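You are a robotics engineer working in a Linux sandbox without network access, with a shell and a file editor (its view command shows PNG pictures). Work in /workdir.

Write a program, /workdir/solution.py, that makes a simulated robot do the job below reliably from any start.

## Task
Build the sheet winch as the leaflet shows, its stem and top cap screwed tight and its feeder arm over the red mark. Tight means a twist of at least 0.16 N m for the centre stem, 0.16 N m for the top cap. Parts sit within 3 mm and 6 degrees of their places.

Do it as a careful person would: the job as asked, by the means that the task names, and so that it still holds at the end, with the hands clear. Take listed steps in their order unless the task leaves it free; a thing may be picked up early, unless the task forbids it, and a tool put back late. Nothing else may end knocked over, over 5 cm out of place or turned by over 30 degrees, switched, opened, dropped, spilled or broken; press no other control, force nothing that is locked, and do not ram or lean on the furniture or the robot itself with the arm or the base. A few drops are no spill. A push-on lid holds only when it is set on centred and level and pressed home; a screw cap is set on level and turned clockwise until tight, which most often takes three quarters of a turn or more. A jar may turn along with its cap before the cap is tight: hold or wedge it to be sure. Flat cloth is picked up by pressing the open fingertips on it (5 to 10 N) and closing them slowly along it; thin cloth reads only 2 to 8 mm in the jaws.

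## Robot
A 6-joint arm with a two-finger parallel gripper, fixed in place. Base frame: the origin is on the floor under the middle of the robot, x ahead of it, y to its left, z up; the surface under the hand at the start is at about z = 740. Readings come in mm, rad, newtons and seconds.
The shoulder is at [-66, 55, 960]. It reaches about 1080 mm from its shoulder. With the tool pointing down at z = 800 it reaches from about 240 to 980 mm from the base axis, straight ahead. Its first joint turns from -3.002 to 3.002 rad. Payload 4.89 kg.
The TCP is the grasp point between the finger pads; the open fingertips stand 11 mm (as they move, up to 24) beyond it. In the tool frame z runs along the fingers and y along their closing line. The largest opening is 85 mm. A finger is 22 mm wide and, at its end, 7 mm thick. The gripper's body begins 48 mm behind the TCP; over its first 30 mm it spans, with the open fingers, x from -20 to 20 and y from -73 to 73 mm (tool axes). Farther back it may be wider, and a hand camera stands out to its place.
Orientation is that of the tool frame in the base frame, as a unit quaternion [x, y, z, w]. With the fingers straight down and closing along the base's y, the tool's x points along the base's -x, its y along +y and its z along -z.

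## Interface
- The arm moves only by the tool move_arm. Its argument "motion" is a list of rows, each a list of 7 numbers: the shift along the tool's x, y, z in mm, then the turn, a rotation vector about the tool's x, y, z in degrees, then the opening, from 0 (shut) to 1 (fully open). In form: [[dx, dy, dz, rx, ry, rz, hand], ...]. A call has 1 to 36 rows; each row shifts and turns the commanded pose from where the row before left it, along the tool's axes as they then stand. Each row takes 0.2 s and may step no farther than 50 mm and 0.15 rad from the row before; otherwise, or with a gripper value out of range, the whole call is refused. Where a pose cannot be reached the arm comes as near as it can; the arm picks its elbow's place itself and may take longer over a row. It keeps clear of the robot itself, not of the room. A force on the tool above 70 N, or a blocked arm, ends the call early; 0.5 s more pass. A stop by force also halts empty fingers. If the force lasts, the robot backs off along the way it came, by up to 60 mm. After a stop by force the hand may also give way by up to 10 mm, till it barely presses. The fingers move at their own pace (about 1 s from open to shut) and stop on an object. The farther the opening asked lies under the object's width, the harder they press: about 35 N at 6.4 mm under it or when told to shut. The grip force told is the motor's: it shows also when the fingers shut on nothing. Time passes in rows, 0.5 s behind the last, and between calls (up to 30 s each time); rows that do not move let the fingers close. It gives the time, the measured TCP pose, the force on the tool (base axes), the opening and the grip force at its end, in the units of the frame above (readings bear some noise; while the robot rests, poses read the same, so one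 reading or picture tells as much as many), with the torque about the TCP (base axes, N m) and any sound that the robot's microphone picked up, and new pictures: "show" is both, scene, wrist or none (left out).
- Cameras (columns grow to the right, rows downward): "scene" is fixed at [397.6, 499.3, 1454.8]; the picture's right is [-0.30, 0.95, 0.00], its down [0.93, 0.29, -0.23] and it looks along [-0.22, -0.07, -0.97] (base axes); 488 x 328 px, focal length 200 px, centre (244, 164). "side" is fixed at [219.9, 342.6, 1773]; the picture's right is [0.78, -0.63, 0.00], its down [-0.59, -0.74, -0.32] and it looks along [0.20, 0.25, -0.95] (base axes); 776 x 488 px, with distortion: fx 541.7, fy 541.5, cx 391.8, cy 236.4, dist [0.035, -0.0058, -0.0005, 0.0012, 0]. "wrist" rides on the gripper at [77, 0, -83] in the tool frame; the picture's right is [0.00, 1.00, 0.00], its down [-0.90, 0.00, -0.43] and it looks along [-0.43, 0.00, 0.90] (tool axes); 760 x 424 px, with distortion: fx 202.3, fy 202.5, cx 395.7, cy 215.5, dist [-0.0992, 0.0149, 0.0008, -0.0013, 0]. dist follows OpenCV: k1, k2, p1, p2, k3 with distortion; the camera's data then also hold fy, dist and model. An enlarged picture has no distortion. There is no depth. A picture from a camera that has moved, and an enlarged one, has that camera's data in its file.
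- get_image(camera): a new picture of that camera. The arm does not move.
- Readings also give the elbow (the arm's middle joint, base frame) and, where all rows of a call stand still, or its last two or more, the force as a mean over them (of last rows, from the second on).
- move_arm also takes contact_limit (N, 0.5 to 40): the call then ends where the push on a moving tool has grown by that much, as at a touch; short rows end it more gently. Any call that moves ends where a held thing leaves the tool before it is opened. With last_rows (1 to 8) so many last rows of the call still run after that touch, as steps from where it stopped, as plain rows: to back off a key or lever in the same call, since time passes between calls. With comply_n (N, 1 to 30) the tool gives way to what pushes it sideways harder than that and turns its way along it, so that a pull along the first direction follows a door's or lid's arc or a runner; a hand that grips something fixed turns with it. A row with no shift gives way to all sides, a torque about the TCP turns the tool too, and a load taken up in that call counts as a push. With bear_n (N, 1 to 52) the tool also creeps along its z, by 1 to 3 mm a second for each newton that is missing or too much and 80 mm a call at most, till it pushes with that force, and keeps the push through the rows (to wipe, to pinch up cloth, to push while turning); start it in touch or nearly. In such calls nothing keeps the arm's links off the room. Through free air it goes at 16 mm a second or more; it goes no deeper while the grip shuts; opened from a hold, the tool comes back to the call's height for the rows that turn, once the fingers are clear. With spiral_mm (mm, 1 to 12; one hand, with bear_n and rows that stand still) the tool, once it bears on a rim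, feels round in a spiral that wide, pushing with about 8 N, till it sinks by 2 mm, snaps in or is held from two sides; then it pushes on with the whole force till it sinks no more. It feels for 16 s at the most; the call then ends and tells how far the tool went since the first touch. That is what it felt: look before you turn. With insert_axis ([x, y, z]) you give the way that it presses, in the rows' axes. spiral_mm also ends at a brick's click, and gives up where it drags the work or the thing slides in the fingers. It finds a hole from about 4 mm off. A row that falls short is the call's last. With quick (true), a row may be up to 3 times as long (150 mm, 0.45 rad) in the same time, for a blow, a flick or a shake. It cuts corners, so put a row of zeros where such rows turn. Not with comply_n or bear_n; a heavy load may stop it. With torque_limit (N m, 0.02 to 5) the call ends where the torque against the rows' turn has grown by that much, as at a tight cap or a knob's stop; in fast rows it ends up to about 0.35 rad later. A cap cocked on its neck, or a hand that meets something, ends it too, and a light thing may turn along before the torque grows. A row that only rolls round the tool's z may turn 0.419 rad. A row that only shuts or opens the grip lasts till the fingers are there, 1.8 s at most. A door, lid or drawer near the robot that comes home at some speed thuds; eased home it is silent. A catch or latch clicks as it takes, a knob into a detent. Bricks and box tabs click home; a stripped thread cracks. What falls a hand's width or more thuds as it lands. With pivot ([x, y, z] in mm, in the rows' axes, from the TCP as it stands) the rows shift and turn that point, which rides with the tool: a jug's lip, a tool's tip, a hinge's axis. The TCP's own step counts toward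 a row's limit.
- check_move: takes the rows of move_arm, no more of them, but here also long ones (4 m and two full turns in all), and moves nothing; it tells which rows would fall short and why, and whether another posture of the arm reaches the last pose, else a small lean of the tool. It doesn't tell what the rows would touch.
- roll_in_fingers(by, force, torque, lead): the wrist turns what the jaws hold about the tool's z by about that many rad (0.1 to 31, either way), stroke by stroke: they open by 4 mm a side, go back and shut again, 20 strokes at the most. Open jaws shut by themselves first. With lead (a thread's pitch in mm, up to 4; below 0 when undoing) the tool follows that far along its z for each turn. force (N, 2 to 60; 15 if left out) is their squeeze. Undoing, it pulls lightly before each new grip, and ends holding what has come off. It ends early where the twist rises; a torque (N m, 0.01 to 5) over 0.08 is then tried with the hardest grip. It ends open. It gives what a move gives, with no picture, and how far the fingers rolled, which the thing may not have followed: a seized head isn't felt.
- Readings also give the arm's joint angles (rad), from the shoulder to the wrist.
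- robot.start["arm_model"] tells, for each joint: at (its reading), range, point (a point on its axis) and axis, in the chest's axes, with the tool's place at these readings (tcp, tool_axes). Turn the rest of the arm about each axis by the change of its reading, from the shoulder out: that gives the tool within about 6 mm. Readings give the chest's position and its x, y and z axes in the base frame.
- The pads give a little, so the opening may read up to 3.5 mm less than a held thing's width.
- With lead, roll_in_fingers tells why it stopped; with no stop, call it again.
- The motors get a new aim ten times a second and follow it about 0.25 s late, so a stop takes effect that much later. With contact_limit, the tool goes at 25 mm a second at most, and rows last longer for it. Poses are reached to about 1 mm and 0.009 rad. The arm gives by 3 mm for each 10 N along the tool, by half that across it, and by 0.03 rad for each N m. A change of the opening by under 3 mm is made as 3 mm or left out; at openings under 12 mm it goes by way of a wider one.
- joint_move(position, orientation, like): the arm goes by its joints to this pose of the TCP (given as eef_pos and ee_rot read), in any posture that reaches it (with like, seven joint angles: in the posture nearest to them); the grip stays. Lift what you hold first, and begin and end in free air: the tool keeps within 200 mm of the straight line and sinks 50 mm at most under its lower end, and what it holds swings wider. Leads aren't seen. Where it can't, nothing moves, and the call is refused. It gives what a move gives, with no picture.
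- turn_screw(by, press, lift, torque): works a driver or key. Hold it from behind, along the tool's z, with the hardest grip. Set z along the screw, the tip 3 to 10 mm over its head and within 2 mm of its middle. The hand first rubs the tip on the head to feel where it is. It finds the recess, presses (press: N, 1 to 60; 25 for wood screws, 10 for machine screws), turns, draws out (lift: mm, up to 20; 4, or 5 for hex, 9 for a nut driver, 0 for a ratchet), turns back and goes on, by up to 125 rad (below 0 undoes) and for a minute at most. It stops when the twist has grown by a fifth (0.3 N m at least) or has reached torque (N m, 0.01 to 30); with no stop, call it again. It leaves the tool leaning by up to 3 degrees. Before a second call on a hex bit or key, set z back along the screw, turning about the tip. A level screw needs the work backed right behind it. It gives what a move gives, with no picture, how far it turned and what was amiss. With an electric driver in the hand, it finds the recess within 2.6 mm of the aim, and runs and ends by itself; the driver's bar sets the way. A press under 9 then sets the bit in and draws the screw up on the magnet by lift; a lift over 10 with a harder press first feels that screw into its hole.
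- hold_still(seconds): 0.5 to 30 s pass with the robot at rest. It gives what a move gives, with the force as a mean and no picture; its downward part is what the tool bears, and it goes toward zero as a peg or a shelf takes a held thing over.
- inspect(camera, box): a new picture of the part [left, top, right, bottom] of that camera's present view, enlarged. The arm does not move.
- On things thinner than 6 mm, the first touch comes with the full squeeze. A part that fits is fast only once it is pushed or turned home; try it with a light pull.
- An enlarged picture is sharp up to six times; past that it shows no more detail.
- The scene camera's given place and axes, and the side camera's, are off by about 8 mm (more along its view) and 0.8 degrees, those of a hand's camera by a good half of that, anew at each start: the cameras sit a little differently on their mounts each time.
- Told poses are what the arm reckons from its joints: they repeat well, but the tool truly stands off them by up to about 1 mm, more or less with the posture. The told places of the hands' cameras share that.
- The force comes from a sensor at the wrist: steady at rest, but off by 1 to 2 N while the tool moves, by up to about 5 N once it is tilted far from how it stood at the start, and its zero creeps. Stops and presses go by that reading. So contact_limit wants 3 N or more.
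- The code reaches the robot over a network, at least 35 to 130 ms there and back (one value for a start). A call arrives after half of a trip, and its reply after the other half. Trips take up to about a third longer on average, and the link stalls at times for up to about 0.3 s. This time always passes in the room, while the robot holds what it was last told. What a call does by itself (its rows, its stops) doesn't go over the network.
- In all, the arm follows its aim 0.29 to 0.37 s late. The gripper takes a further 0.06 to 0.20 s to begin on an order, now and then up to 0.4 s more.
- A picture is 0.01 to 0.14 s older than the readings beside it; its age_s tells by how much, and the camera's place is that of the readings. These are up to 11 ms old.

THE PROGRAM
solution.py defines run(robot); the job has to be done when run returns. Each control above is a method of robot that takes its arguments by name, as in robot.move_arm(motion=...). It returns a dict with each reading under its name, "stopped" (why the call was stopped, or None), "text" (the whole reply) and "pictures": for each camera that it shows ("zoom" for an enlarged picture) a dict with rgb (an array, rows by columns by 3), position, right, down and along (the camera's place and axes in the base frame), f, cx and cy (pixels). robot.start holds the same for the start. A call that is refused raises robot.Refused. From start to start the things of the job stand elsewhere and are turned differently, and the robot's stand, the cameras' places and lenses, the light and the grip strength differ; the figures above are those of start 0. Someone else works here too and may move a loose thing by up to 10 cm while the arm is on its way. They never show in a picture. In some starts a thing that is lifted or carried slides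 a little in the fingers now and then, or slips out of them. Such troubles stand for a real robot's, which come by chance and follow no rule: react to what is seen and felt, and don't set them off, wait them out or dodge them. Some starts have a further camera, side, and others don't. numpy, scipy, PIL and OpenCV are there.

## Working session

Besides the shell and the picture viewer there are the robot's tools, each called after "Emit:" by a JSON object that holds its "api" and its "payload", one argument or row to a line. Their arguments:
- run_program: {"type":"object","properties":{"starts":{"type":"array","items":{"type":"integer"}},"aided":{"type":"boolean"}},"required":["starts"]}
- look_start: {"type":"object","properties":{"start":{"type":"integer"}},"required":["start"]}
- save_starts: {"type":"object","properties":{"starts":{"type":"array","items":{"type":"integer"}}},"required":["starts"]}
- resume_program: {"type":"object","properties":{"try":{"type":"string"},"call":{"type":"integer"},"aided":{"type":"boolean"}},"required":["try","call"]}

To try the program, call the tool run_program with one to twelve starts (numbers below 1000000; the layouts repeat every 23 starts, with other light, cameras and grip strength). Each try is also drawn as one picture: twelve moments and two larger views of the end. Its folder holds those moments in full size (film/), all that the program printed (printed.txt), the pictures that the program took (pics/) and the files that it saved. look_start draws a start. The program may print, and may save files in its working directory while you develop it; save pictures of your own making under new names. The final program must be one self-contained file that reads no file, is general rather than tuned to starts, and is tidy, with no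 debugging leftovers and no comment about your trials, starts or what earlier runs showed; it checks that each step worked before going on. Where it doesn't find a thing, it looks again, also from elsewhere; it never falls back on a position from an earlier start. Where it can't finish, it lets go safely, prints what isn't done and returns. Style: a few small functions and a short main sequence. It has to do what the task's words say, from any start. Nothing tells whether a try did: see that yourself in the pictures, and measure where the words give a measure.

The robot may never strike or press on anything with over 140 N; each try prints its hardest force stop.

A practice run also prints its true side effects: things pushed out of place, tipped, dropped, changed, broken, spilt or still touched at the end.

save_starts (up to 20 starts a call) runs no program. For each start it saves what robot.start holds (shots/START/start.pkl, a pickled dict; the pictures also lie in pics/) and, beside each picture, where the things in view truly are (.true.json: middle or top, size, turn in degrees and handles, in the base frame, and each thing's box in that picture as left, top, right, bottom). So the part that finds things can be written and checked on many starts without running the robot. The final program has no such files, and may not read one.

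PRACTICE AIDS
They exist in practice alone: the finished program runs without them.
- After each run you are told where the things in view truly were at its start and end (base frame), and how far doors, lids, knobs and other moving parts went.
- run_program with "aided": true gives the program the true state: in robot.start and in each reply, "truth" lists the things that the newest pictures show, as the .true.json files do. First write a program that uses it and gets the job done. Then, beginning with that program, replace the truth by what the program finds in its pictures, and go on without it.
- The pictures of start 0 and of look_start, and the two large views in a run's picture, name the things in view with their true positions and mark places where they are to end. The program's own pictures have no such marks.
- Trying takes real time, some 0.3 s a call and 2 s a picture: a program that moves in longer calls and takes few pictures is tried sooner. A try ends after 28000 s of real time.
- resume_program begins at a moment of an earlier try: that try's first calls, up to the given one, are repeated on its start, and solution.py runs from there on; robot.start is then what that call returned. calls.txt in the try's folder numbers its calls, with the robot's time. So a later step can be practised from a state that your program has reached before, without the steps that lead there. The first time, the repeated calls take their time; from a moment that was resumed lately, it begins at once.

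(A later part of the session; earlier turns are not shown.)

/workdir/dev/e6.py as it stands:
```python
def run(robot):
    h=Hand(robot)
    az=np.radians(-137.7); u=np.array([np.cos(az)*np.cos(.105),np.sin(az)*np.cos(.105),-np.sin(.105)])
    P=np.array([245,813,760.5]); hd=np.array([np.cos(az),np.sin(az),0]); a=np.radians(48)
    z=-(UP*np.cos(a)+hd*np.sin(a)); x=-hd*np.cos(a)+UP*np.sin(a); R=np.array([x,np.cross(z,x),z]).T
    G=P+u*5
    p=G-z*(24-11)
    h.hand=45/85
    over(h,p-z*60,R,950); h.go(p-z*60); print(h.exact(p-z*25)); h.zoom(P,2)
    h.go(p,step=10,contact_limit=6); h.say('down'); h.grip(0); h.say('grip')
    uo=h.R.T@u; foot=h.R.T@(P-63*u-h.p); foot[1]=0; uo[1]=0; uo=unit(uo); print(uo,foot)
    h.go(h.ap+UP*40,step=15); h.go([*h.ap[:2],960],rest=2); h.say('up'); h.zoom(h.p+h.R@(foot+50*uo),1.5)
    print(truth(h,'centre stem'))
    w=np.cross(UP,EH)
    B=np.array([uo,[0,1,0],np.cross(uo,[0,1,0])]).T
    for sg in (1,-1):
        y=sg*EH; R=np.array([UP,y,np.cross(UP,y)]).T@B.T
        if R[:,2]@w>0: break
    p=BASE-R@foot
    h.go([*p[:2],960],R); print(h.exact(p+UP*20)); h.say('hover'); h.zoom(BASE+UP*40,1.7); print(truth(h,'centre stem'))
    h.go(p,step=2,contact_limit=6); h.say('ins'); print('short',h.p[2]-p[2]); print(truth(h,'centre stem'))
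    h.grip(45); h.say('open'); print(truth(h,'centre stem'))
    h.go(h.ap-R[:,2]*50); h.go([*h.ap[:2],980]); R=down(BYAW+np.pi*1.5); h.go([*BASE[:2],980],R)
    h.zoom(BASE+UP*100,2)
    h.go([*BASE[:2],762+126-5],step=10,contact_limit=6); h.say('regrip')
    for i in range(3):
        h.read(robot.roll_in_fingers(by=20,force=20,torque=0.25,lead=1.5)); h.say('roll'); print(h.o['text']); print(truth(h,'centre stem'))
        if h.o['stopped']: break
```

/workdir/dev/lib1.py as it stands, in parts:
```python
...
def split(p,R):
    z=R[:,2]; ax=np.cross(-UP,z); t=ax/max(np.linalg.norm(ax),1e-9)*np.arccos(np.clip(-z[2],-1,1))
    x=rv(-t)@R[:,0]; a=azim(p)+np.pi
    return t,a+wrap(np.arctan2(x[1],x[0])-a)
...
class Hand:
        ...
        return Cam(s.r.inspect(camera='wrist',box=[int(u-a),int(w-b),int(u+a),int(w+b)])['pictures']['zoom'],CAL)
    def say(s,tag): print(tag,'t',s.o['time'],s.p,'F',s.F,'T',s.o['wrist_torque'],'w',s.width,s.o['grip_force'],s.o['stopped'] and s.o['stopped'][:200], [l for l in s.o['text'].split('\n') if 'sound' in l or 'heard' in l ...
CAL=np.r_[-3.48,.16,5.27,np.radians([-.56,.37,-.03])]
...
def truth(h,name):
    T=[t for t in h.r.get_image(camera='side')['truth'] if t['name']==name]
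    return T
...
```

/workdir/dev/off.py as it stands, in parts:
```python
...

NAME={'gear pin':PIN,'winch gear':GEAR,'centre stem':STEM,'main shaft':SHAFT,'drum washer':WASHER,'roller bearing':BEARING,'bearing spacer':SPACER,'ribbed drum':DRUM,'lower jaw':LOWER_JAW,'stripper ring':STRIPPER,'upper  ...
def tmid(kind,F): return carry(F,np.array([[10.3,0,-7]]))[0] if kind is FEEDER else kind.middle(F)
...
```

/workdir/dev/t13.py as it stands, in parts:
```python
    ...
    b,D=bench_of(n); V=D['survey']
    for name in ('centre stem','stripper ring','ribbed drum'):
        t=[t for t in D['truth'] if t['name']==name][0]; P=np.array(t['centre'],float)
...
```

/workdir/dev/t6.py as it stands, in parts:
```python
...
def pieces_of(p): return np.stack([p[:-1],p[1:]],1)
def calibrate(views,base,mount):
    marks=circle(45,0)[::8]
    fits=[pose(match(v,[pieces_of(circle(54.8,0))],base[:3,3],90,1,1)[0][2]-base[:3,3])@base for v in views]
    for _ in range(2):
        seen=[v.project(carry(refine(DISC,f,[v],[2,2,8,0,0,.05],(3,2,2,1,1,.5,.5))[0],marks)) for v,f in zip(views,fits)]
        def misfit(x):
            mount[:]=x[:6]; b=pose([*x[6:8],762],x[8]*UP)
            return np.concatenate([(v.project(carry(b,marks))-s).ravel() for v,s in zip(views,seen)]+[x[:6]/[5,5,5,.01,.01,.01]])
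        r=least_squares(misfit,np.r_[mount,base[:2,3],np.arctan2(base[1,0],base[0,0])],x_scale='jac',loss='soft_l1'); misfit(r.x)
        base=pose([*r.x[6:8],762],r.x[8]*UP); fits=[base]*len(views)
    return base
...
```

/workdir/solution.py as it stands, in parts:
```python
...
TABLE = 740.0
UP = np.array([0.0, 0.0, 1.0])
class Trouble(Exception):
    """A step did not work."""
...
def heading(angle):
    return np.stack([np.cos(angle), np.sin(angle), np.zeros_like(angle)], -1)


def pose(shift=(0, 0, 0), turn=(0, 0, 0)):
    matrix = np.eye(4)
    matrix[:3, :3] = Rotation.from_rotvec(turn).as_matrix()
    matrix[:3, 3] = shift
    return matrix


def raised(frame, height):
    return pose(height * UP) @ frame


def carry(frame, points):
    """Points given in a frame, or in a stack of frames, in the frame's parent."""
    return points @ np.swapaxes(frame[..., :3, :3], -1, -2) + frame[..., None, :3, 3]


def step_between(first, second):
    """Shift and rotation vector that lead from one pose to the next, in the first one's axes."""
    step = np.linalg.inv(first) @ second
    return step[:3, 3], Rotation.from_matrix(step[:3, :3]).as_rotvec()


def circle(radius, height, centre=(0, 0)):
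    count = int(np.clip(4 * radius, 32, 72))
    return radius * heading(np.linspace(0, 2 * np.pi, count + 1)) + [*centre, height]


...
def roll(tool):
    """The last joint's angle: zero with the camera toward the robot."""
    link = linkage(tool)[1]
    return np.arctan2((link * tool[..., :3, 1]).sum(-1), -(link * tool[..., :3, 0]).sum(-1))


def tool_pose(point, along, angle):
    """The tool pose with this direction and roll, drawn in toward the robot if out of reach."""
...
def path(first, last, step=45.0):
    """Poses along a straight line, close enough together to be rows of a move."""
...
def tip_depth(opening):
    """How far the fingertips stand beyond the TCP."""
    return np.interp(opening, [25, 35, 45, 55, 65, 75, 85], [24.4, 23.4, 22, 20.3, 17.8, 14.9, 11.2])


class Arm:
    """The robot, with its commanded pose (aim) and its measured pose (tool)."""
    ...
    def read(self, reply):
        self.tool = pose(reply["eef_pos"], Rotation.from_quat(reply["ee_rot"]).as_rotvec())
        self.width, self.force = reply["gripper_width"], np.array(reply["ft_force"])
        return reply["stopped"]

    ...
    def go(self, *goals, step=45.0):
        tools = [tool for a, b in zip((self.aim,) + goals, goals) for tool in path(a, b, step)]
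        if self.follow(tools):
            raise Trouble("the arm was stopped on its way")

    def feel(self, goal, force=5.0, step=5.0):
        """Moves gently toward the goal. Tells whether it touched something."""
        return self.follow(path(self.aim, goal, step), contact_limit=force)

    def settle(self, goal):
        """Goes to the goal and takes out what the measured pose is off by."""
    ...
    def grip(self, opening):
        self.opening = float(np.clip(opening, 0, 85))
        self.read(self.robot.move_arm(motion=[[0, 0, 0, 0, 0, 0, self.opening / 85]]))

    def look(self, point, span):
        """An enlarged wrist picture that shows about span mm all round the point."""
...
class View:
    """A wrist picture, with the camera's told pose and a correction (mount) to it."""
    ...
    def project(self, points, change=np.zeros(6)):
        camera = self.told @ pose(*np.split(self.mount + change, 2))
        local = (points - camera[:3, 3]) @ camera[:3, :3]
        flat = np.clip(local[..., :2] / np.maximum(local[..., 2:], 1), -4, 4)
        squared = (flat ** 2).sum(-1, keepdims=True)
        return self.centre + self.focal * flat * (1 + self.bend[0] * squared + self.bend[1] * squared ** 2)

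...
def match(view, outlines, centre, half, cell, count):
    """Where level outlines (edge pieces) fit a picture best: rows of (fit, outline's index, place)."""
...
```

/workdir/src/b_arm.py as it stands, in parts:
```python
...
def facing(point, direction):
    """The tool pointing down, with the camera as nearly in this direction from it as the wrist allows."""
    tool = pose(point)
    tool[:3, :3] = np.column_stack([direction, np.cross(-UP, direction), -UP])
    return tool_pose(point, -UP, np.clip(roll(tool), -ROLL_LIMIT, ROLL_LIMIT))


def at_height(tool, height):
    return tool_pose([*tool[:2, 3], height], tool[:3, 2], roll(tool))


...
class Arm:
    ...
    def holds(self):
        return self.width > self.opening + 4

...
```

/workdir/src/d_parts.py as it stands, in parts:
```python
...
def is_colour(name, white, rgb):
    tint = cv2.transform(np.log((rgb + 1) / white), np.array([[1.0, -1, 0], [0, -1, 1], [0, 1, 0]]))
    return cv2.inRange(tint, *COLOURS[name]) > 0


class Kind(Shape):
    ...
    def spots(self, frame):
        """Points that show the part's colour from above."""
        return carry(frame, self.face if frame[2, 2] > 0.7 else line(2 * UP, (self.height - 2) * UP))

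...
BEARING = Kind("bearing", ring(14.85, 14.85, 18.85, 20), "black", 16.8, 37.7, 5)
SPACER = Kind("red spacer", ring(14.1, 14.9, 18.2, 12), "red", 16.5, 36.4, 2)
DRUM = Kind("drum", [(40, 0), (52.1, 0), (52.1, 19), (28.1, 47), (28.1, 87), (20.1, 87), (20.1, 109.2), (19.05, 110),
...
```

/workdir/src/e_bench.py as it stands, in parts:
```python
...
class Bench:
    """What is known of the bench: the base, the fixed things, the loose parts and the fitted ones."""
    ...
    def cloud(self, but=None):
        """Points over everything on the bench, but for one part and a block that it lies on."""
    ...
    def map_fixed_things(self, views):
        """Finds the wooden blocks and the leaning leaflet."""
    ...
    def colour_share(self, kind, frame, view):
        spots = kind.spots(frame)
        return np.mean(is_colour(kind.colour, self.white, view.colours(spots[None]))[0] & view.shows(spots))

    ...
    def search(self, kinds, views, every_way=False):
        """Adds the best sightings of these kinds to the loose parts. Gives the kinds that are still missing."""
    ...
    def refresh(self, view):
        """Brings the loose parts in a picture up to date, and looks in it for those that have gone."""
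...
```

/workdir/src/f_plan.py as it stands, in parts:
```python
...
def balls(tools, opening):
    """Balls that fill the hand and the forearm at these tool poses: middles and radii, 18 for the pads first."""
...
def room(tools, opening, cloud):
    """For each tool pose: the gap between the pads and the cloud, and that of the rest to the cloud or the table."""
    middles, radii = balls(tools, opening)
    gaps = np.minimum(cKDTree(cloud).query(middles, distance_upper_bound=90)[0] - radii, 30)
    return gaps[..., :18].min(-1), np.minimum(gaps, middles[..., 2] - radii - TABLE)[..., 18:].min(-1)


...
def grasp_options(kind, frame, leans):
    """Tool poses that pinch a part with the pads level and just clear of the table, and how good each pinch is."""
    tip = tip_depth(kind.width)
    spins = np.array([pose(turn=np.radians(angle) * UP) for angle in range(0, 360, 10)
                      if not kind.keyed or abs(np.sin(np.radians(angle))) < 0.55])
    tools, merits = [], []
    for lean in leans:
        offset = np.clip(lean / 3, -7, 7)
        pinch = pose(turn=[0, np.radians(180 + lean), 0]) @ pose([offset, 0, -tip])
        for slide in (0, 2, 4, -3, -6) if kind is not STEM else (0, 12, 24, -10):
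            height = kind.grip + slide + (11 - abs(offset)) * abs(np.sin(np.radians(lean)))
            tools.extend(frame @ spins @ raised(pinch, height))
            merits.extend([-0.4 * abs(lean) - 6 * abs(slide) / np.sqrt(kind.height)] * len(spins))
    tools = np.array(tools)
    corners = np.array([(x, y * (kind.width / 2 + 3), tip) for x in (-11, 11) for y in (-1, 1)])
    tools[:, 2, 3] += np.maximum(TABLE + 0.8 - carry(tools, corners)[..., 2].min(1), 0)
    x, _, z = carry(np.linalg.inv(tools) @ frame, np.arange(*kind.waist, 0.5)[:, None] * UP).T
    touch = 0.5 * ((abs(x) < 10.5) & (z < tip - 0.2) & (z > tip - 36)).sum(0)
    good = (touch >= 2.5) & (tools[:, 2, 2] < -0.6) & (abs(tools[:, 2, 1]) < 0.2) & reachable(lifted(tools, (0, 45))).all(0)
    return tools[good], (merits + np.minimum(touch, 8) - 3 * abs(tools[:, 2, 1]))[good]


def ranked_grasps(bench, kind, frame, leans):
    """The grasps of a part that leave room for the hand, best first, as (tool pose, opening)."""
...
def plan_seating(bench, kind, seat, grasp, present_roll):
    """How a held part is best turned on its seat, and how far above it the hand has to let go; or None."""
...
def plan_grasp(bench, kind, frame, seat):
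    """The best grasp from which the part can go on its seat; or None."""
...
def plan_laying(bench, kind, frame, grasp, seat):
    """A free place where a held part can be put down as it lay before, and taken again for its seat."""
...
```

```bash
cd /workdir; python - <<'EOF'
s=open('src/f_plan.py').read()
s=s.replace('''for angle in range(0, 360, 10)
                      if not kind.keyed or abs(np.sin(np.radians(angle))) < 0.55])''','''for angle in range(0, 360, 5 if kind.keyed else 10)])''')
s=s.replace("(abs(tools[:, 2, 1]) < 0.2)","(abs(tools[:, 2, 1]) < 0.25)")
s=s.replace("merits.extend([-0.4 * abs(lean) - 6 * abs(slide) / np.sqrt(kind.height)] * len(spins))","merits.extend([-0.4 * abs(lean) - 10 * (lean > 40) - 6 * abs(slide) / np.sqrt(kind.height)] * len(spins))")
s=s.replace("- 3 * abs(tools[:, 2, 1]))[good]","- 20 * abs(tools[:, 2, 1]))[good]")
s=s.replace('''    gaps = np.minimum(cKDTree(cloud).query(middles, distance_upper_bound=90)[0] - radii, 30)
''','''    tree = cKDTree(cloud, balanced_tree=False)
    gaps = np.stack([tree.query(middles[..., k, :], distance_upper_bound=radius + 20)[0] - radius
                     for k, radius in enumerate(radii)], -1).clip(max=20)
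''')
open('src/f_plan.py','w').write(s)
EOF
cat > src/g_look.py <<'EOF'
# ---------------------------------------------------------------- getting about and looking

CLEAR_HEIGHT = 920.0
SURVEY_HEIGHT = 1060.0


def travel(arm, bench, goal, load=np.zeros((0, 3))):
    """Goes up, across above all the parts, and down to the goal. load holds points of a held part, in tool axes."""
    def top(tool, extra):
        middles, radii = balls(tool, arm.opening)
        lowest = min([(middles[:, 2] - radii).min(), *carry(tool, load)[:, 2]])
        return at_height(tool, tool[2, 3] + max(CLEAR_HEIGHT + extra - lowest, 0))

    for extra in (0, 50, 100):
        first, last = top(arm.aim, extra), top(goal, extra)
        if room(np.array(path(first, last)), arm.opening, bench.cloud())[1].min() > 12:
            break
    arm.go(first, first, last, last, goal)


def find_disc(view, half, cell):
    """The middle of the base's brass disc in a picture; or None."""
    rim, daylight = circle(DISC.radius, TABLE + 22), np.array([185, 180, 170], np.float32)
    pattern = np.stack([rim[:-1], rim[1:]], 1), circle(45, TABLE + 22)
    for shift, _ in match(view, [pattern], lambda rgb: is_colour("brass", daylight, rgb), half, cell):
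        return shift + (TABLE + 22) * UP
    return None


def find_base(arm):
    """Looks about for the base. Gives its rough pose, with the red mark toward -y."""
    arm.go(at_height(arm.aim, max(arm.aim[2, 3], SURVEY_HEIGHT)))
    start = arm.aim[:3, 3]
    for swing in (0, -0.6, 0.6, -1.2, 1.2):
        spot = carry(pose(turn=swing * UP), start[None])[0]
        arm.go(tool_pose(spot, -UP, 0))
        middle = find_disc(arm.look(spot * [1.25, 1.25, 0] + TABLE * UP, 500), 500, 2)
        if middle is None:
            continue
        arm.go(tool_pose([*middle[:2], SURVEY_HEIGHT], -UP, 0))
        view = arm.look(middle, 120)
        middle = find_disc(view, 120, 1)
        if middle is not None:
            angles = np.radians(np.arange(360))
            colours = view.colours(middle - 15 * UP + heading(angles)[:, None] * np.c_[[62, 66, 70]]).mean(1) + 1
            redness = np.log(colours[:, 0] / colours[:, 1])
            marked = redness > np.median(redness) + 0.35
            if marked.sum() > 3:
                return pose(middle, (np.arctan2(*heading(angles[marked]).sum(0)[1::-1]) + np.pi / 2) * UP)
    raise Trouble("the winch's base was not found")


def calibrate(arm, base):
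    """Views the base from several sides, and works out how the camera sits and where the base truly is."""
    views, marks = [], circle(45, 0)[::8]
    for aside, height, angle in ((-150, 1000, 0), (150, 1000, 0), (0, 980, 2.1), (0, 830, 2.1), (0, 830, 0),
                                 (0, 830, -2.1), (0, 980, -2.1), (0, 980, 0)):
        arm.go(tool_pose([*carry(base, np.array([[aside, 0, 0]]))[0, :2], height], -UP, angle))
        view = arm.look(base[:3, 3], 70)
        middle = find_disc(view, 90, 1)
        if middle is not None:
            views.append((view, pose(middle - base[:3, 3]) @ base))
    if len(views) < 5:
        raise Trouble("the winch's base could not be measured")

    def base_at(state):
        return pose([*state[6:8], base[2, 3]], state[8] * UP)

    def misfit(state):
        arm.mount[:] = state[:6]
        errors = [view.project(carry(base_at(state), marks)) - pixels for (view, _), pixels in zip(views, seen)]
        return np.r_[np.ravel(errors), state[:6] / [5, 5, 5, 0.01, 0.01, 0.01]]

    state = np.r_[arm.mount, base[:2, 3], np.arctan2(base[1, 0], base[0, 0])]
    for _ in range(2):
        seen = [view.project(carry(refine(DISC, frame, [view], [2, 2, 8, 0, 0, 0.05], (3, 2, 2, 1, 1, 0.5, 0.5))[0], marks))
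                for view, frame in views]
        state = least_squares(misfit, state, x_scale="jac", loss="soft_l1").x
        arm.mount[:] = state[:6]
        views = [(view, base_at(state)) for view, _ in views]
    plate = [view.colours(carry(frame, circle(70, -15))[None])[0] for view, frame in views]
    return Bench(base_at(state), np.median(np.concatenate(plate), 0))


def survey(arm, bench, kinds, shift=(0, 0, 0)):
    """Pictures the whole bench from above and finds these parts on it."""
    views = []
    for along in (475, 285, 95, -95, -285, -475):
        spot, near, far = carry(bench.base, np.array([[along - 77, 20, 0], [along, -130, -15], [along, 170, -15]]) + shift)
        travel(arm, bench, facing([*spot[:2], SURVEY_HEIGHT], bench.base[:3, 0]))
        views += [arm.look(near, 175), arm.look(far, 175)]
    bench.loose = []
    bench.map_fixed_things(views)
    bench.search(bench.search(kinds, views), views, every_way=True)


def locate(arm, bench, step):
    """The pose of a part for this step, fresh from a picture of it and its neighbours."""
    kind = STEPS[step][0]
    for shift in (None, (0, 0, 0), (95, 70, 0), (-50, -90, 0)):
        if shift:
            survey(arm, bench, [later[0] for later in STEPS[step:]], shift)
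        for _ in range(2):
            frames = [frame for other, frame in bench.loose if other is kind]
            if not frames:
                break
            middle = kind.middle(frames[0])
            far = np.hypot(middle[0] - 60, middle[1]) > 760
            travel(arm, bench, tool_pose([*middle[:2], middle[2] + 210], -UP, 1.5 * far))
            bench.refresh(arm.look(middle, 125))
            for other, frame in bench.loose:
                if other is kind and np.linalg.norm(kind.middle(frame) - middle) < 50:
                    return frame
    raise Trouble(f"the {kind.name} was not found")


EOF
cat > src/h_work.py <<'EOF'
# ---------------------------------------------------------------- handling the parts

SQUEEZE = 12.0
TWIST = 0.25


def pick(arm, bench, kind, frame, tool, opening):
    """Takes a part with the planned grasp and lifts it. Gives the tool's pose in the part's frame."""
    grasp, above = np.linalg.inv(frame) @ tool, 40
    arm.opening = opening
    travel(arm, bench, raised(tool, above))
    point = np.linalg.inv(tool)[:3] @ [*kind.spots(frame).mean(0), 1]
    score, seen = bench.score(kind, frame, arm.look(kind.spots(frame).mean(0), max(kind.radius, 65 * (frame[2, 2] < 0.7)) + 25))
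    if score < 0.15 or np.linalg.norm(kind.middle(seen) - kind.middle(frame)) > 6:
        raise Trouble(f"the {kind.name} is not where it was")
    shift = (seen - frame)[:3] @ grasp[:, 3]
    tool = pose(shift * [1, 1, 0]) @ tool
    arm.settle(raised(tool, above - 15), point)
    if arm.feel((15 - above) * UP, step=5):
        if arm.tool[2, 3] > tool[2, 3] + 4:
            raise Trouble(f"the fingers met something above the {kind.name}")
        arm.go(raised(arm.aim, 2))
    arm.grip(kind.width - SQUEEZE)
    if abs(arm.width - kind.width) > 3.5:
        raise Trouble(f"the fingers did not close on the {kind.name}")
    bench.loose = [part for part in bench.loose if part[1] is not frame]
    grasp = np.linalg.inv(pose(shift * [1, 1, 0]) @ frame) @ arm.tool
    arm.go(raised(arm.aim, 35), step=12)
    return grasp


def regard(arm, kind, grasp):
    """Measures in a picture how a part sits in the fingers."""
    if not arm.holds():
        raise Trouble(f"the {kind.name} slipped out of the fingers")
    frame, pinch = arm.tool @ np.linalg.inv(grasp), arm.tool @ pose((tip_depth(kind.width) - 4) * UP)
    view = arm.look(kind.middle(frame), max(kind.radius, kind.height / 2) + 15)
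    starts = [pose(-slide * UP) @ pinch @ pose(turn=[0, pitch, 0]) @ np.linalg.inv(pinch) @ frame
              for slide in (0, 4, 8) for pitch in (0, -0.08, 0.08, -0.2, 0.2)]
    fits = [refine(kind, start, [view], [2, 0.3, 2, 0.005, 0.05, 0.1 * kind.keyed], axes=arm.tool[:3, :3]) for start in starts]
    frame, share = max(fits, key=lambda fit: fit[1] + 0.02 * (fit is fits[0]))
    return np.linalg.inv(frame) @ arm.tool if share > 0.2 else grasp


def release(arm, kind):
    arm.grip(kind.width + 8)


def lay_down(arm, bench, kind, frame, grasp, seat):
    """Puts a held part down on a free place."""
    place = plan_laying(bench, kind, frame, grasp, seat)
    travel(arm, bench, raised(place @ grasp, 25), carry(np.linalg.inv(grasp), kind.cloud))
    arm.feel(-35 * UP)
    release(arm, kind)
    bench.loose.append((kind, place))


def set_on(arm, bench, kind, seat, grasp):
    """Lowers a held part onto its seat, as far as the hand can follow it, and lets go."""
    entry, slack = bench.entry(kind, seat), 7.5 if kind in (STEM, CAP) else 2.5
    plan = plan_seating(bench, kind, seat, grasp, roll(arm.aim))
    travel(arm, bench, raised(plan[0] @ grasp, entry + 15), carry(np.linalg.inv(grasp), kind.cloud))
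    for angle in (None, None, 0, 2.1, 4.2, 1.05, 3.15, 5.25):
        grasp = regard(arm, kind, grasp)
        plan = plan_seating(bench, kind, seat, grasp, roll(arm.aim))
        if plan is None:
            break
        tool, lift = plan[0] @ grasp, plan[1]
        if angle is not None:
            tool = pose(1.3 * heading(np.array(angle))) @ tool
        if np.linalg.norm(step_between(arm.aim, tool)[1]) > 0.15:
            travel(arm, bench, raised(tool, entry + 15), carry(np.linalg.inv(grasp), kind.cloud))
        arm.settle(raised(tool, entry), np.linalg.inv(grasp)[:3, 3])
        arm.feel((lift - entry - 2 * (lift == 0)) * UP, force=6, step=3)
        if arm.holds() and arm.tool[2, 3] < tool[2, 3] + lift + slack:
            return release(arm, kind)
        arm.go(raised(tool, entry + 15), step=15)
    raise Trouble(f"the {kind.name} would not go on")


def screw(arm, bench, kind, seat):
    """Takes a threaded part from above and turns it tight."""
    height = (100 if kind is STEM else 9) + tip_depth(kind.width)
    tool = tool_pose(seat[:3, 3] + height * UP, -UP, 0)
    arm.opening = kind.width + 14
    travel(arm, bench, raised(tool, 45))
    arm.settle(raised(tool, 40), np.zeros(3))
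    if arm.feel(-40 * UP, step=5):
        raise Trouble(f"the fingers met the {kind.name}")
    for _ in range(4):
        stopped = arm.read(arm.robot.roll_in_fingers(by=20, force=20, torque=TWIST, lead=1.5)) or ""
        arm.aim, arm.opening = arm.tool, min(arm.width, 85)
        if "torque asked" in stopped:
            return
    raise Trouble(f"the {kind.name} did not turn tight")


def check(arm, bench, kind, seat):
    """Looks at the seat from above and from aside. Gives how well a part fits there, and its pose."""
    middle = kind.spots(seat).mean(0)
    above = tool_pose([*middle[:2], CLEAR_HEIGHT + 30], -UP, np.clip(roll(arm.aim), -2.5, 2.5))
    views = []
    for aside in (-77, 50):
        travel(arm, bench, above @ pose([aside, 0, 0]))
        views.append(arm.look(middle, kind.radius + 25))
    fits = [refine(kind, raised(seat, lift), views, [1, 1, 2, 0.02, 0.02, 0.2 * kind.keyed]) for lift in (0, 4, 8)]
    frame, share = max(fits, key=lambda fit: fit[1])
    return share * bench.colour_share(kind, frame, views[1]), frame


def fit_part(arm, bench, step):
    """Fetches the part of a step and fits it."""
    kind, seat = STEPS[step][0], bench.seat(step)
    frame = locate(arm, bench, step)
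    plan = plan_grasp(bench, kind, frame, seat)
    if plan is None:
        grasps = ranked_grasps(bench, kind, frame, (-60, -75, -90, -105, -120) if frame[2, 2] < 0.7 else (0, -15, -30))
        if not grasps:
            raise Trouble(f"the hand can't get at the {kind.name}")
        lay_down(arm, bench, kind, frame, pick(arm, bench, kind, frame, *grasps[0]), seat)
        return False
    set_on(arm, bench, kind, seat, pick(arm, bench, kind, frame, *plan))
    if kind in (STEM, CAP):
        screw(arm, bench, kind, seat)
    score, frame = check(arm, bench, kind, seat)
    bench.fitted.append((kind, seat))
    return True


def run(robot):
    arm = Arm(robot)
    bench = calibrate(arm, find_base(arm))
    survey(arm, bench, [step[0] for step in STEPS])
    for step in range(len(STEPS)):
        for _ in range(4):
            try:
                if fit_part(arm, bench, step):
                    break
            except Trouble as trouble:
                print(trouble)
                if arm.holds():
                    return
                arm.grip(max(arm.width, STEPS[step][0].width + 8))
        else:
            return
EOF
cat > dev/dbg.py <<'EOF'


# ======== debug harness
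import time, pickle, functools, traceback
np.set_printoptions(suppress=True,precision=1,linewidth=220)
class DBG: t=0; truth={}; log=[]; tag=''; n=0; t0=time.time(); pics=0
def say(*a): print(f'[{DBG.t:5.0f} {time.time()-DBG.t0:5.0f}]',*a,flush=True)
TN={'gear':'winch gear','bearing':'roller bearing','red spacer':'bearing spacer','drum':'ribbed drum'}
def tr(kind,F):
    m=carry(F,np.array([[10.3,0,-7]]))[0] if kind is FEEDER else kind.middle(F)
    L=[t for t in DBG.truth.get('last',[]) if t['name']==TN.get(kind.name,kind.name)]
    if not L: return ''
    t=min(L,key=lambda t:np.linalg.norm(m-t['centre'])); return f"true-est {np.array(t['centre'])-m} tilt {t['tilt']} yaw {t['yaw']} z {t['foot_top_z']}"
_read=Arm.read
def _r(self,reply):
    DBG.t=reply['time']; DBG.reply=reply; s=_read(self,reply)
    snd=[l for l in reply['text'].split('\n') if 'sound' in l or 'heard' in l]
    if s or snd: say('    stop:',(s or '')[:110],'F',self.force,'T',reply['wrist_torque'],'z',round(self.tool[2,3],1),'w',self.width,snd or '')
    return s
Arm.read=_r
_vi=View.__init__
def _i(self,picture,*a):
    _vi(self,picture,*a); self.pic={k:(cv2.imencode('.jpg',v[...,::-1],[1,97])[1] if k=='rgb' else v) for k,v in picture.items()}
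View.__init__=_i
_look=Arm.look
def _l(self,point,span):
    v=_look(self,point,span); DBG.log.append(dict(tag=DBG.tag,t=DBG.t,pic=v.pic,tool=v.tool,target=np.array(point),mount=self.mount.copy(),truth=DBG.truth.get('last'))); DBG.view=v; return v
Arm.look=_l
class Spy:
    def __init__(s,r): s.r=r; s.start=r.start; s.Refused=r.Refused
    def __getattr__(s,k):
        f=getattr(s.r,k)
        def g(**a):
            o=f(**a)
            if k=='inspect': DBG.truth['last']=o.get('truth') or []
            if k=='roll_in_fingers': say('    roll:',o['text'][-420:].replace('\n',' | '))
            return o
        return g
def wrap(name,after=None):
    f=globals()[name]
    def g(*a,**k):
        old=DBG.tag; DBG.tag=name
        try: r=f(*a,**k)
        finally: DBG.tag=old
        if after: after(r,*a,**k)
        return r
    globals()[name]=g
def lean(G): return round(float(np.degrees(np.arctan2(G[2,0],-G[2,2]))),1)
def note(kind,F): DBG.log[-1].setdefault('items',[]).append((kind.name,F))
wrap('find_base',lambda r,arm:say('base',r[:3,3]))
def _c(b,arm,base): DBG.bench=b; DBG.log[-1]['bench']=(b.base,b.white); say('calibrated',b.base[:3,3],round(np.degrees(np.arctan2(b.base[1,0],b.base[0,0])),2),arm.mount[:3],np.degrees(arm.mount[3:]).round(2).tolist())
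wrap('calibrate',_c)
def _s(r,arm,b,kinds,*a):
    L=[k for k in kinds]
    for k,F in b.loose: L.remove(k); note(k,F)
    say('survey missing',[k.name for k in L],'leaflet',b.leaflet is not None)
wrap('survey',_s)
def _lo(F,arm,b,step): k=STEPS[step][0]; say(f'== {step} {k.name} at',k.middle(F),'tilt',round(np.degrees(np.arccos(min(F[2,2],1)))),tr(k,F)); [note(k,F) for k,F in b.loose]
wrap('locate',_lo)
wrap('pick',lambda G,arm,b,k,F,tool,op:(say('  picked lean',lean(G),'open',op,'w',arm.width,'roll',round(float(roll(tool)),2),'grasp',G[:3,3],'score %.2f'%DBG.score[0],tr(k,DBG.score[1])),note(k,DBG.score[1])))
_sc=Bench.score
def _score(self,*a): DBG.score=_sc(self,*a); return DBG.score
Bench.score=_score
_rf=refine
def refine(*a,**k): r=_rf(*a,**k); DBG.shares.append(r[1]); return r
DBG.shares=[]
def _rg(G,arm,k,G0):
    F=arm.tool@np.linalg.inv(G); note(k,F); d=np.linalg.inv(G)[:3,3]-np.linalg.inv(G0)[:3,3]
    say('  in hand: moved',d,'lean',lean(G),'share %.2f/%.2f'%(DBG.shares[-15],max(DBG.shares[-15:])),tr(k,F))
wrap('regard',_rg)
wrap('release',lambda r,arm,k:say('  released z',round(arm.tool[2,3],1),'F',arm.force))
wrap('lay_down',lambda r,*a:say('  laid down'))
wrap('screw')
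def _ck(r,arm,b,k,seat):
    d=np.linalg.inv(seat)@r[1]; note(k,r[1]); say('  check %.2f'%r[0],d[:3,3],np.degrees(Rotation.from_matrix(d[:3,:3]).as_rotvec()),tr(k,seat))
wrap('check',_ck)
_run=run
def run(robot):
    DBG.t0=time.time()
    try: _run(Spy(robot))
    except BaseException: traceback.print_exc(); print(traceback.format_exc()[-1500:])
    say('end'); pickle.dump(DBG.log,open('log.pkl','wb'))
EOF
cat > dev/mk.sh <<'EOF'
cd /workdir; cat src/[a-y]_*.py dev/dbg.py $@ > solution.py; python -m py_compile solution.py && wc -l solution.py
EOF
sh dev/mk.sh; python dev/t16.py 9 3 | cut -c1-170
```

```text
1031 solution.py
layout 9
   centre stem    lean  -52 open 14 tip 8.7 roll  0.19 str 749 room 20.0 16.3 | lift 0 roll  0.22 room 20.0 20.0  t 0.1 0.1
   red spacer     lean   10 open 14 tip 1.9 roll -0.03 str 304 room 20.0 20.0 | lift 21 roll -0.12 room 9.1 3.8  t 0.5 0.2
   feeder arm     lean  -20 open 14 tip 3.8 roll -2.59 str 469 room 5.5 20.0 | lift 0 roll  1.03 room 2.4 16.9  t 2.3 0.0
layout 3
   gear           lean  -20 open 14 tip 3.8 roll -0.00 str 772 room 20.0 20.0 | lift 0 roll -1.27 room 4.4 17.5  t 0.3 0.1
   centre stem    lean  -52 open 14 tip 8.7 roll  1.84 str 695 room 20.0 12.9 | lift 0 roll  2.03 room 20.0 20.0  t 0.2 0.1
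   feeder arm     lean  -20 open 14 tip 3.8 roll  1.27 str 418 room 5.4 16.8 | lift 0 roll -0.25 room 2.4 16.9  t 1.8 0.0
```

Emit:
{"api": "run_program", "payload": {
  "starts": [0],
  "aided": true
}}

```text
start 0: the program ran to its end; ended at 906 s after 427 calls; force stops 0; side effects: none; picture: runs/013_start0/film.png
truly, at the start (base frame, mm): gear pin middle [430.0, 892.0, 754.0], turned -103.0 degrees; winch gear middle [230.0, 557.0, 747.0], turned -134.0 degrees; gear pin middle [352.0, 534.0, 754.0], turned 144.0 degrees; winch gear middle [322.0, 776.0, 747.0], turned -45.0 degrees; main shaft middle [266.0, 921.0, 807.0], turned -36.0 degrees; drum washer middle [243.0, 729.0, 756.0], turned -36.0 degrees; roller bearing middle [179.0, 837.0, 750.0], turned -171.0 degrees; roller bearing middle [191.0, 621.0, 750.0], turned 74.0 degrees; bearing spacer middle [96.0, 905.0, 746.0], turned 125.0 degrees; ribbed drum middle [615.0, 323.0, 795.0], turned -33.0 degrees; lower jaw middle [501.0, 470.0, 744.0], turned -175.0 degrees; stripper ring middle [644.0, 524.0, 743.0], turned -140.0 degrees; upper jaw middle [481.0, 818.0, 745.0], turned -38.0 degrees; feeder arm middle [379.0, 400.0, 744.0], turned 132.0 degrees; centre stem middle [245.0, 812.0, 760.0], turned 145.0 degrees; top cap middle [310.0, 495.0, 749.0], turned -178.0 degrees
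truly, at the end (base frame, mm): gear pin middle [354.0, 692.0, 766.0], turned -27.0 degrees; winch gear middle [355.0, 692.0, 769.0], turned -74.0 degrees; gear pin middle [396.0, 651.0, 766.0], turned -141.0 degrees; winch gear middle [395.0, 651.0, 769.0], turned -30.0 degrees; main shaft middle [374.0, 672.0, 837.0], turned -51.0 degrees; drum washer middle [375.0, 672.0, 790.0], turned -53.0 degrees; roller bearing middle [375.0, 671.0, 834.0], turned 171.0 degrees; roller bearing middle [374.0, 672.0, 802.0], turned 60.0 degrees; bearing spacer middle [375.0, 671.0, 818.0], turned 93.0 degrees; ribbed drum middle [374.0, 671.0, 818.0], turned -6.0 degrees; lower jaw middle [375.0, 672.0, 854.0], turned -162.0 degrees; stripper ring middle [375.0, 671.0, 861.0], turned -128.0 degrees; upper jaw middle [374.0, 671.0, 869.0], turned -40.0 degrees; feeder arm middle [368.0, 665.0, 867.0], turned -47.0 degrees; centre stem middle [375.0, 672.0, 825.0], turned 30.0 degrees; top cap middle [375.0, 672.0, 892.0], turned -174.0 degrees
 true-est [-0.9 -1.8  0. ] tilt 0 yaw -37.0 z [865.0, 875.0]
[  737  1309] == 14 feeder arm at [369.6 392.1 751. ] tilt 17 true-est [-0.2 -0.9  0.3] tilt 19 yaw 132.0 z [720.0, 768.0]
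[  747  1326]   picked lean 0.2 open 61.3 w 47.9 roll -0.03 grasp [-0.3 -0.2 21.2] score 0.68 true-est [-0.6 -0.8  0. ] tilt 19 yaw 132.0 z [720.0, 768.0]
[  755  1345]   in hand: moved [-0.3 -0.7 -0.7] lean 1.8 share 0.84/0.85 true-est [ 0.2 -0.3 -0.9] tilt 2 yaw -45.0 z [899.0, 930.0]
[  765  1374]   released z 896.9 F [-0.2  0.4  0.6]
[  770  1383]   check 0.52 [-0.5  0.6  0.3] [-0.4  0.5  0.4] true-est [ 0.4 -0.5 -1. ] tilt 0 yaw -45.0 z [853.0, 881.0]
[  776  1394] == 15 top cap at [310.  496.3 749.6] tilt 0 true-est [-0.  -1.3 -0.6] tilt 0 yaw -178.0 z [740.0, 759.0]
[  789  1412]   picked lean -0.2 open 58 w 44.0 roll -0.01 grasp [-0.3  0.3 26.1] score 0.69 true-est [-0.  -1.2 -0.9] tilt 0 yaw -178.0 z [740.0, 759.0]
[  792  1421]   in hand: moved [-0.2  0.8 -0.5] lean 0.2 share 0.68/0.68 true-est [-0.1 -1.8 -0.4] tilt 0 yaw -179.0 z [920.0, 939.0]
[  800  1446]     stop: stopped in row 9: the force on the tool changed by as much as was asked; the commanded pose now lies on the ro F [0.3 0.  0.7] T [0.02, 0.0, 0.01] z 913.3 w 44.0 
[  801  1449]   released z 913.3 F [0.3 0.3 0.8]
[  810  1689]     roll: .2 | eef_pos: [375.0, 671.9, 910.6] | ee_rot: [0.741, 0.671, -0.001, 0.004] | ft_force: [0.0, 1.0, 0.0] | mean force: [0.02, 0.67, -0.22] | wrist_torque: [-0.12, 0.0, 0.0] | gripper_width: 64.8 | grip_force: 0.0 | joint angles: [0.953, 0.672, 0.0, 1.262, 1.932, 1.58, 2.623] | elbow: [208.0, 220.2, 1292.1] | chest position: [0.1, 0.1, 960.1] | chest axes: [[1.0, 0.0, 0.0], [0.0, 1.0, 0.0], [0.0, 0.0, 1.0]] | fingers rolled: 18.326 | strokes: 7
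[  878  1749]     roll: , 0.002] | ft_force: [-0.2, 0.5, 0.3] | mean force: [-0.13, 0.49, 0.13] | wrist_torque: [-0.05, 0.0, 0.01] | gripper_width: 64.8 | grip_force: 0.1 | joint angles: [0.953, 0.67, 0.0, 1.267, 1.939, 1.576, -0.105] | elbow: [206.9, 218.8, 1292.8] | chest position: [0.1, 0.1, 960.1] | chest axes: [[1.0, 0.0, 0.0], [0.0, 1.0, 0.0], [0.0, 0.0, 1.0]] | fingers rolled: 0.314 | strokes: 2 | stopped: the twist at the wrist rose to the torque asked for
[  901  1749]     stop: the twist at the wrist rose to the torque asked for F [-0.2  0.5  0.3] T [-0.05, 0.0, 0.01] z 910.9 w 64.8 
[  906  1756]   check 0.58 [ 0.3 -0.1  1. ] [-0.3 -0.6  0. ] true-est [ 0.1 -0.8  0. ] tilt 0 yaw -174.0 z [883.0, 902.0]
[  906  1756] end
```

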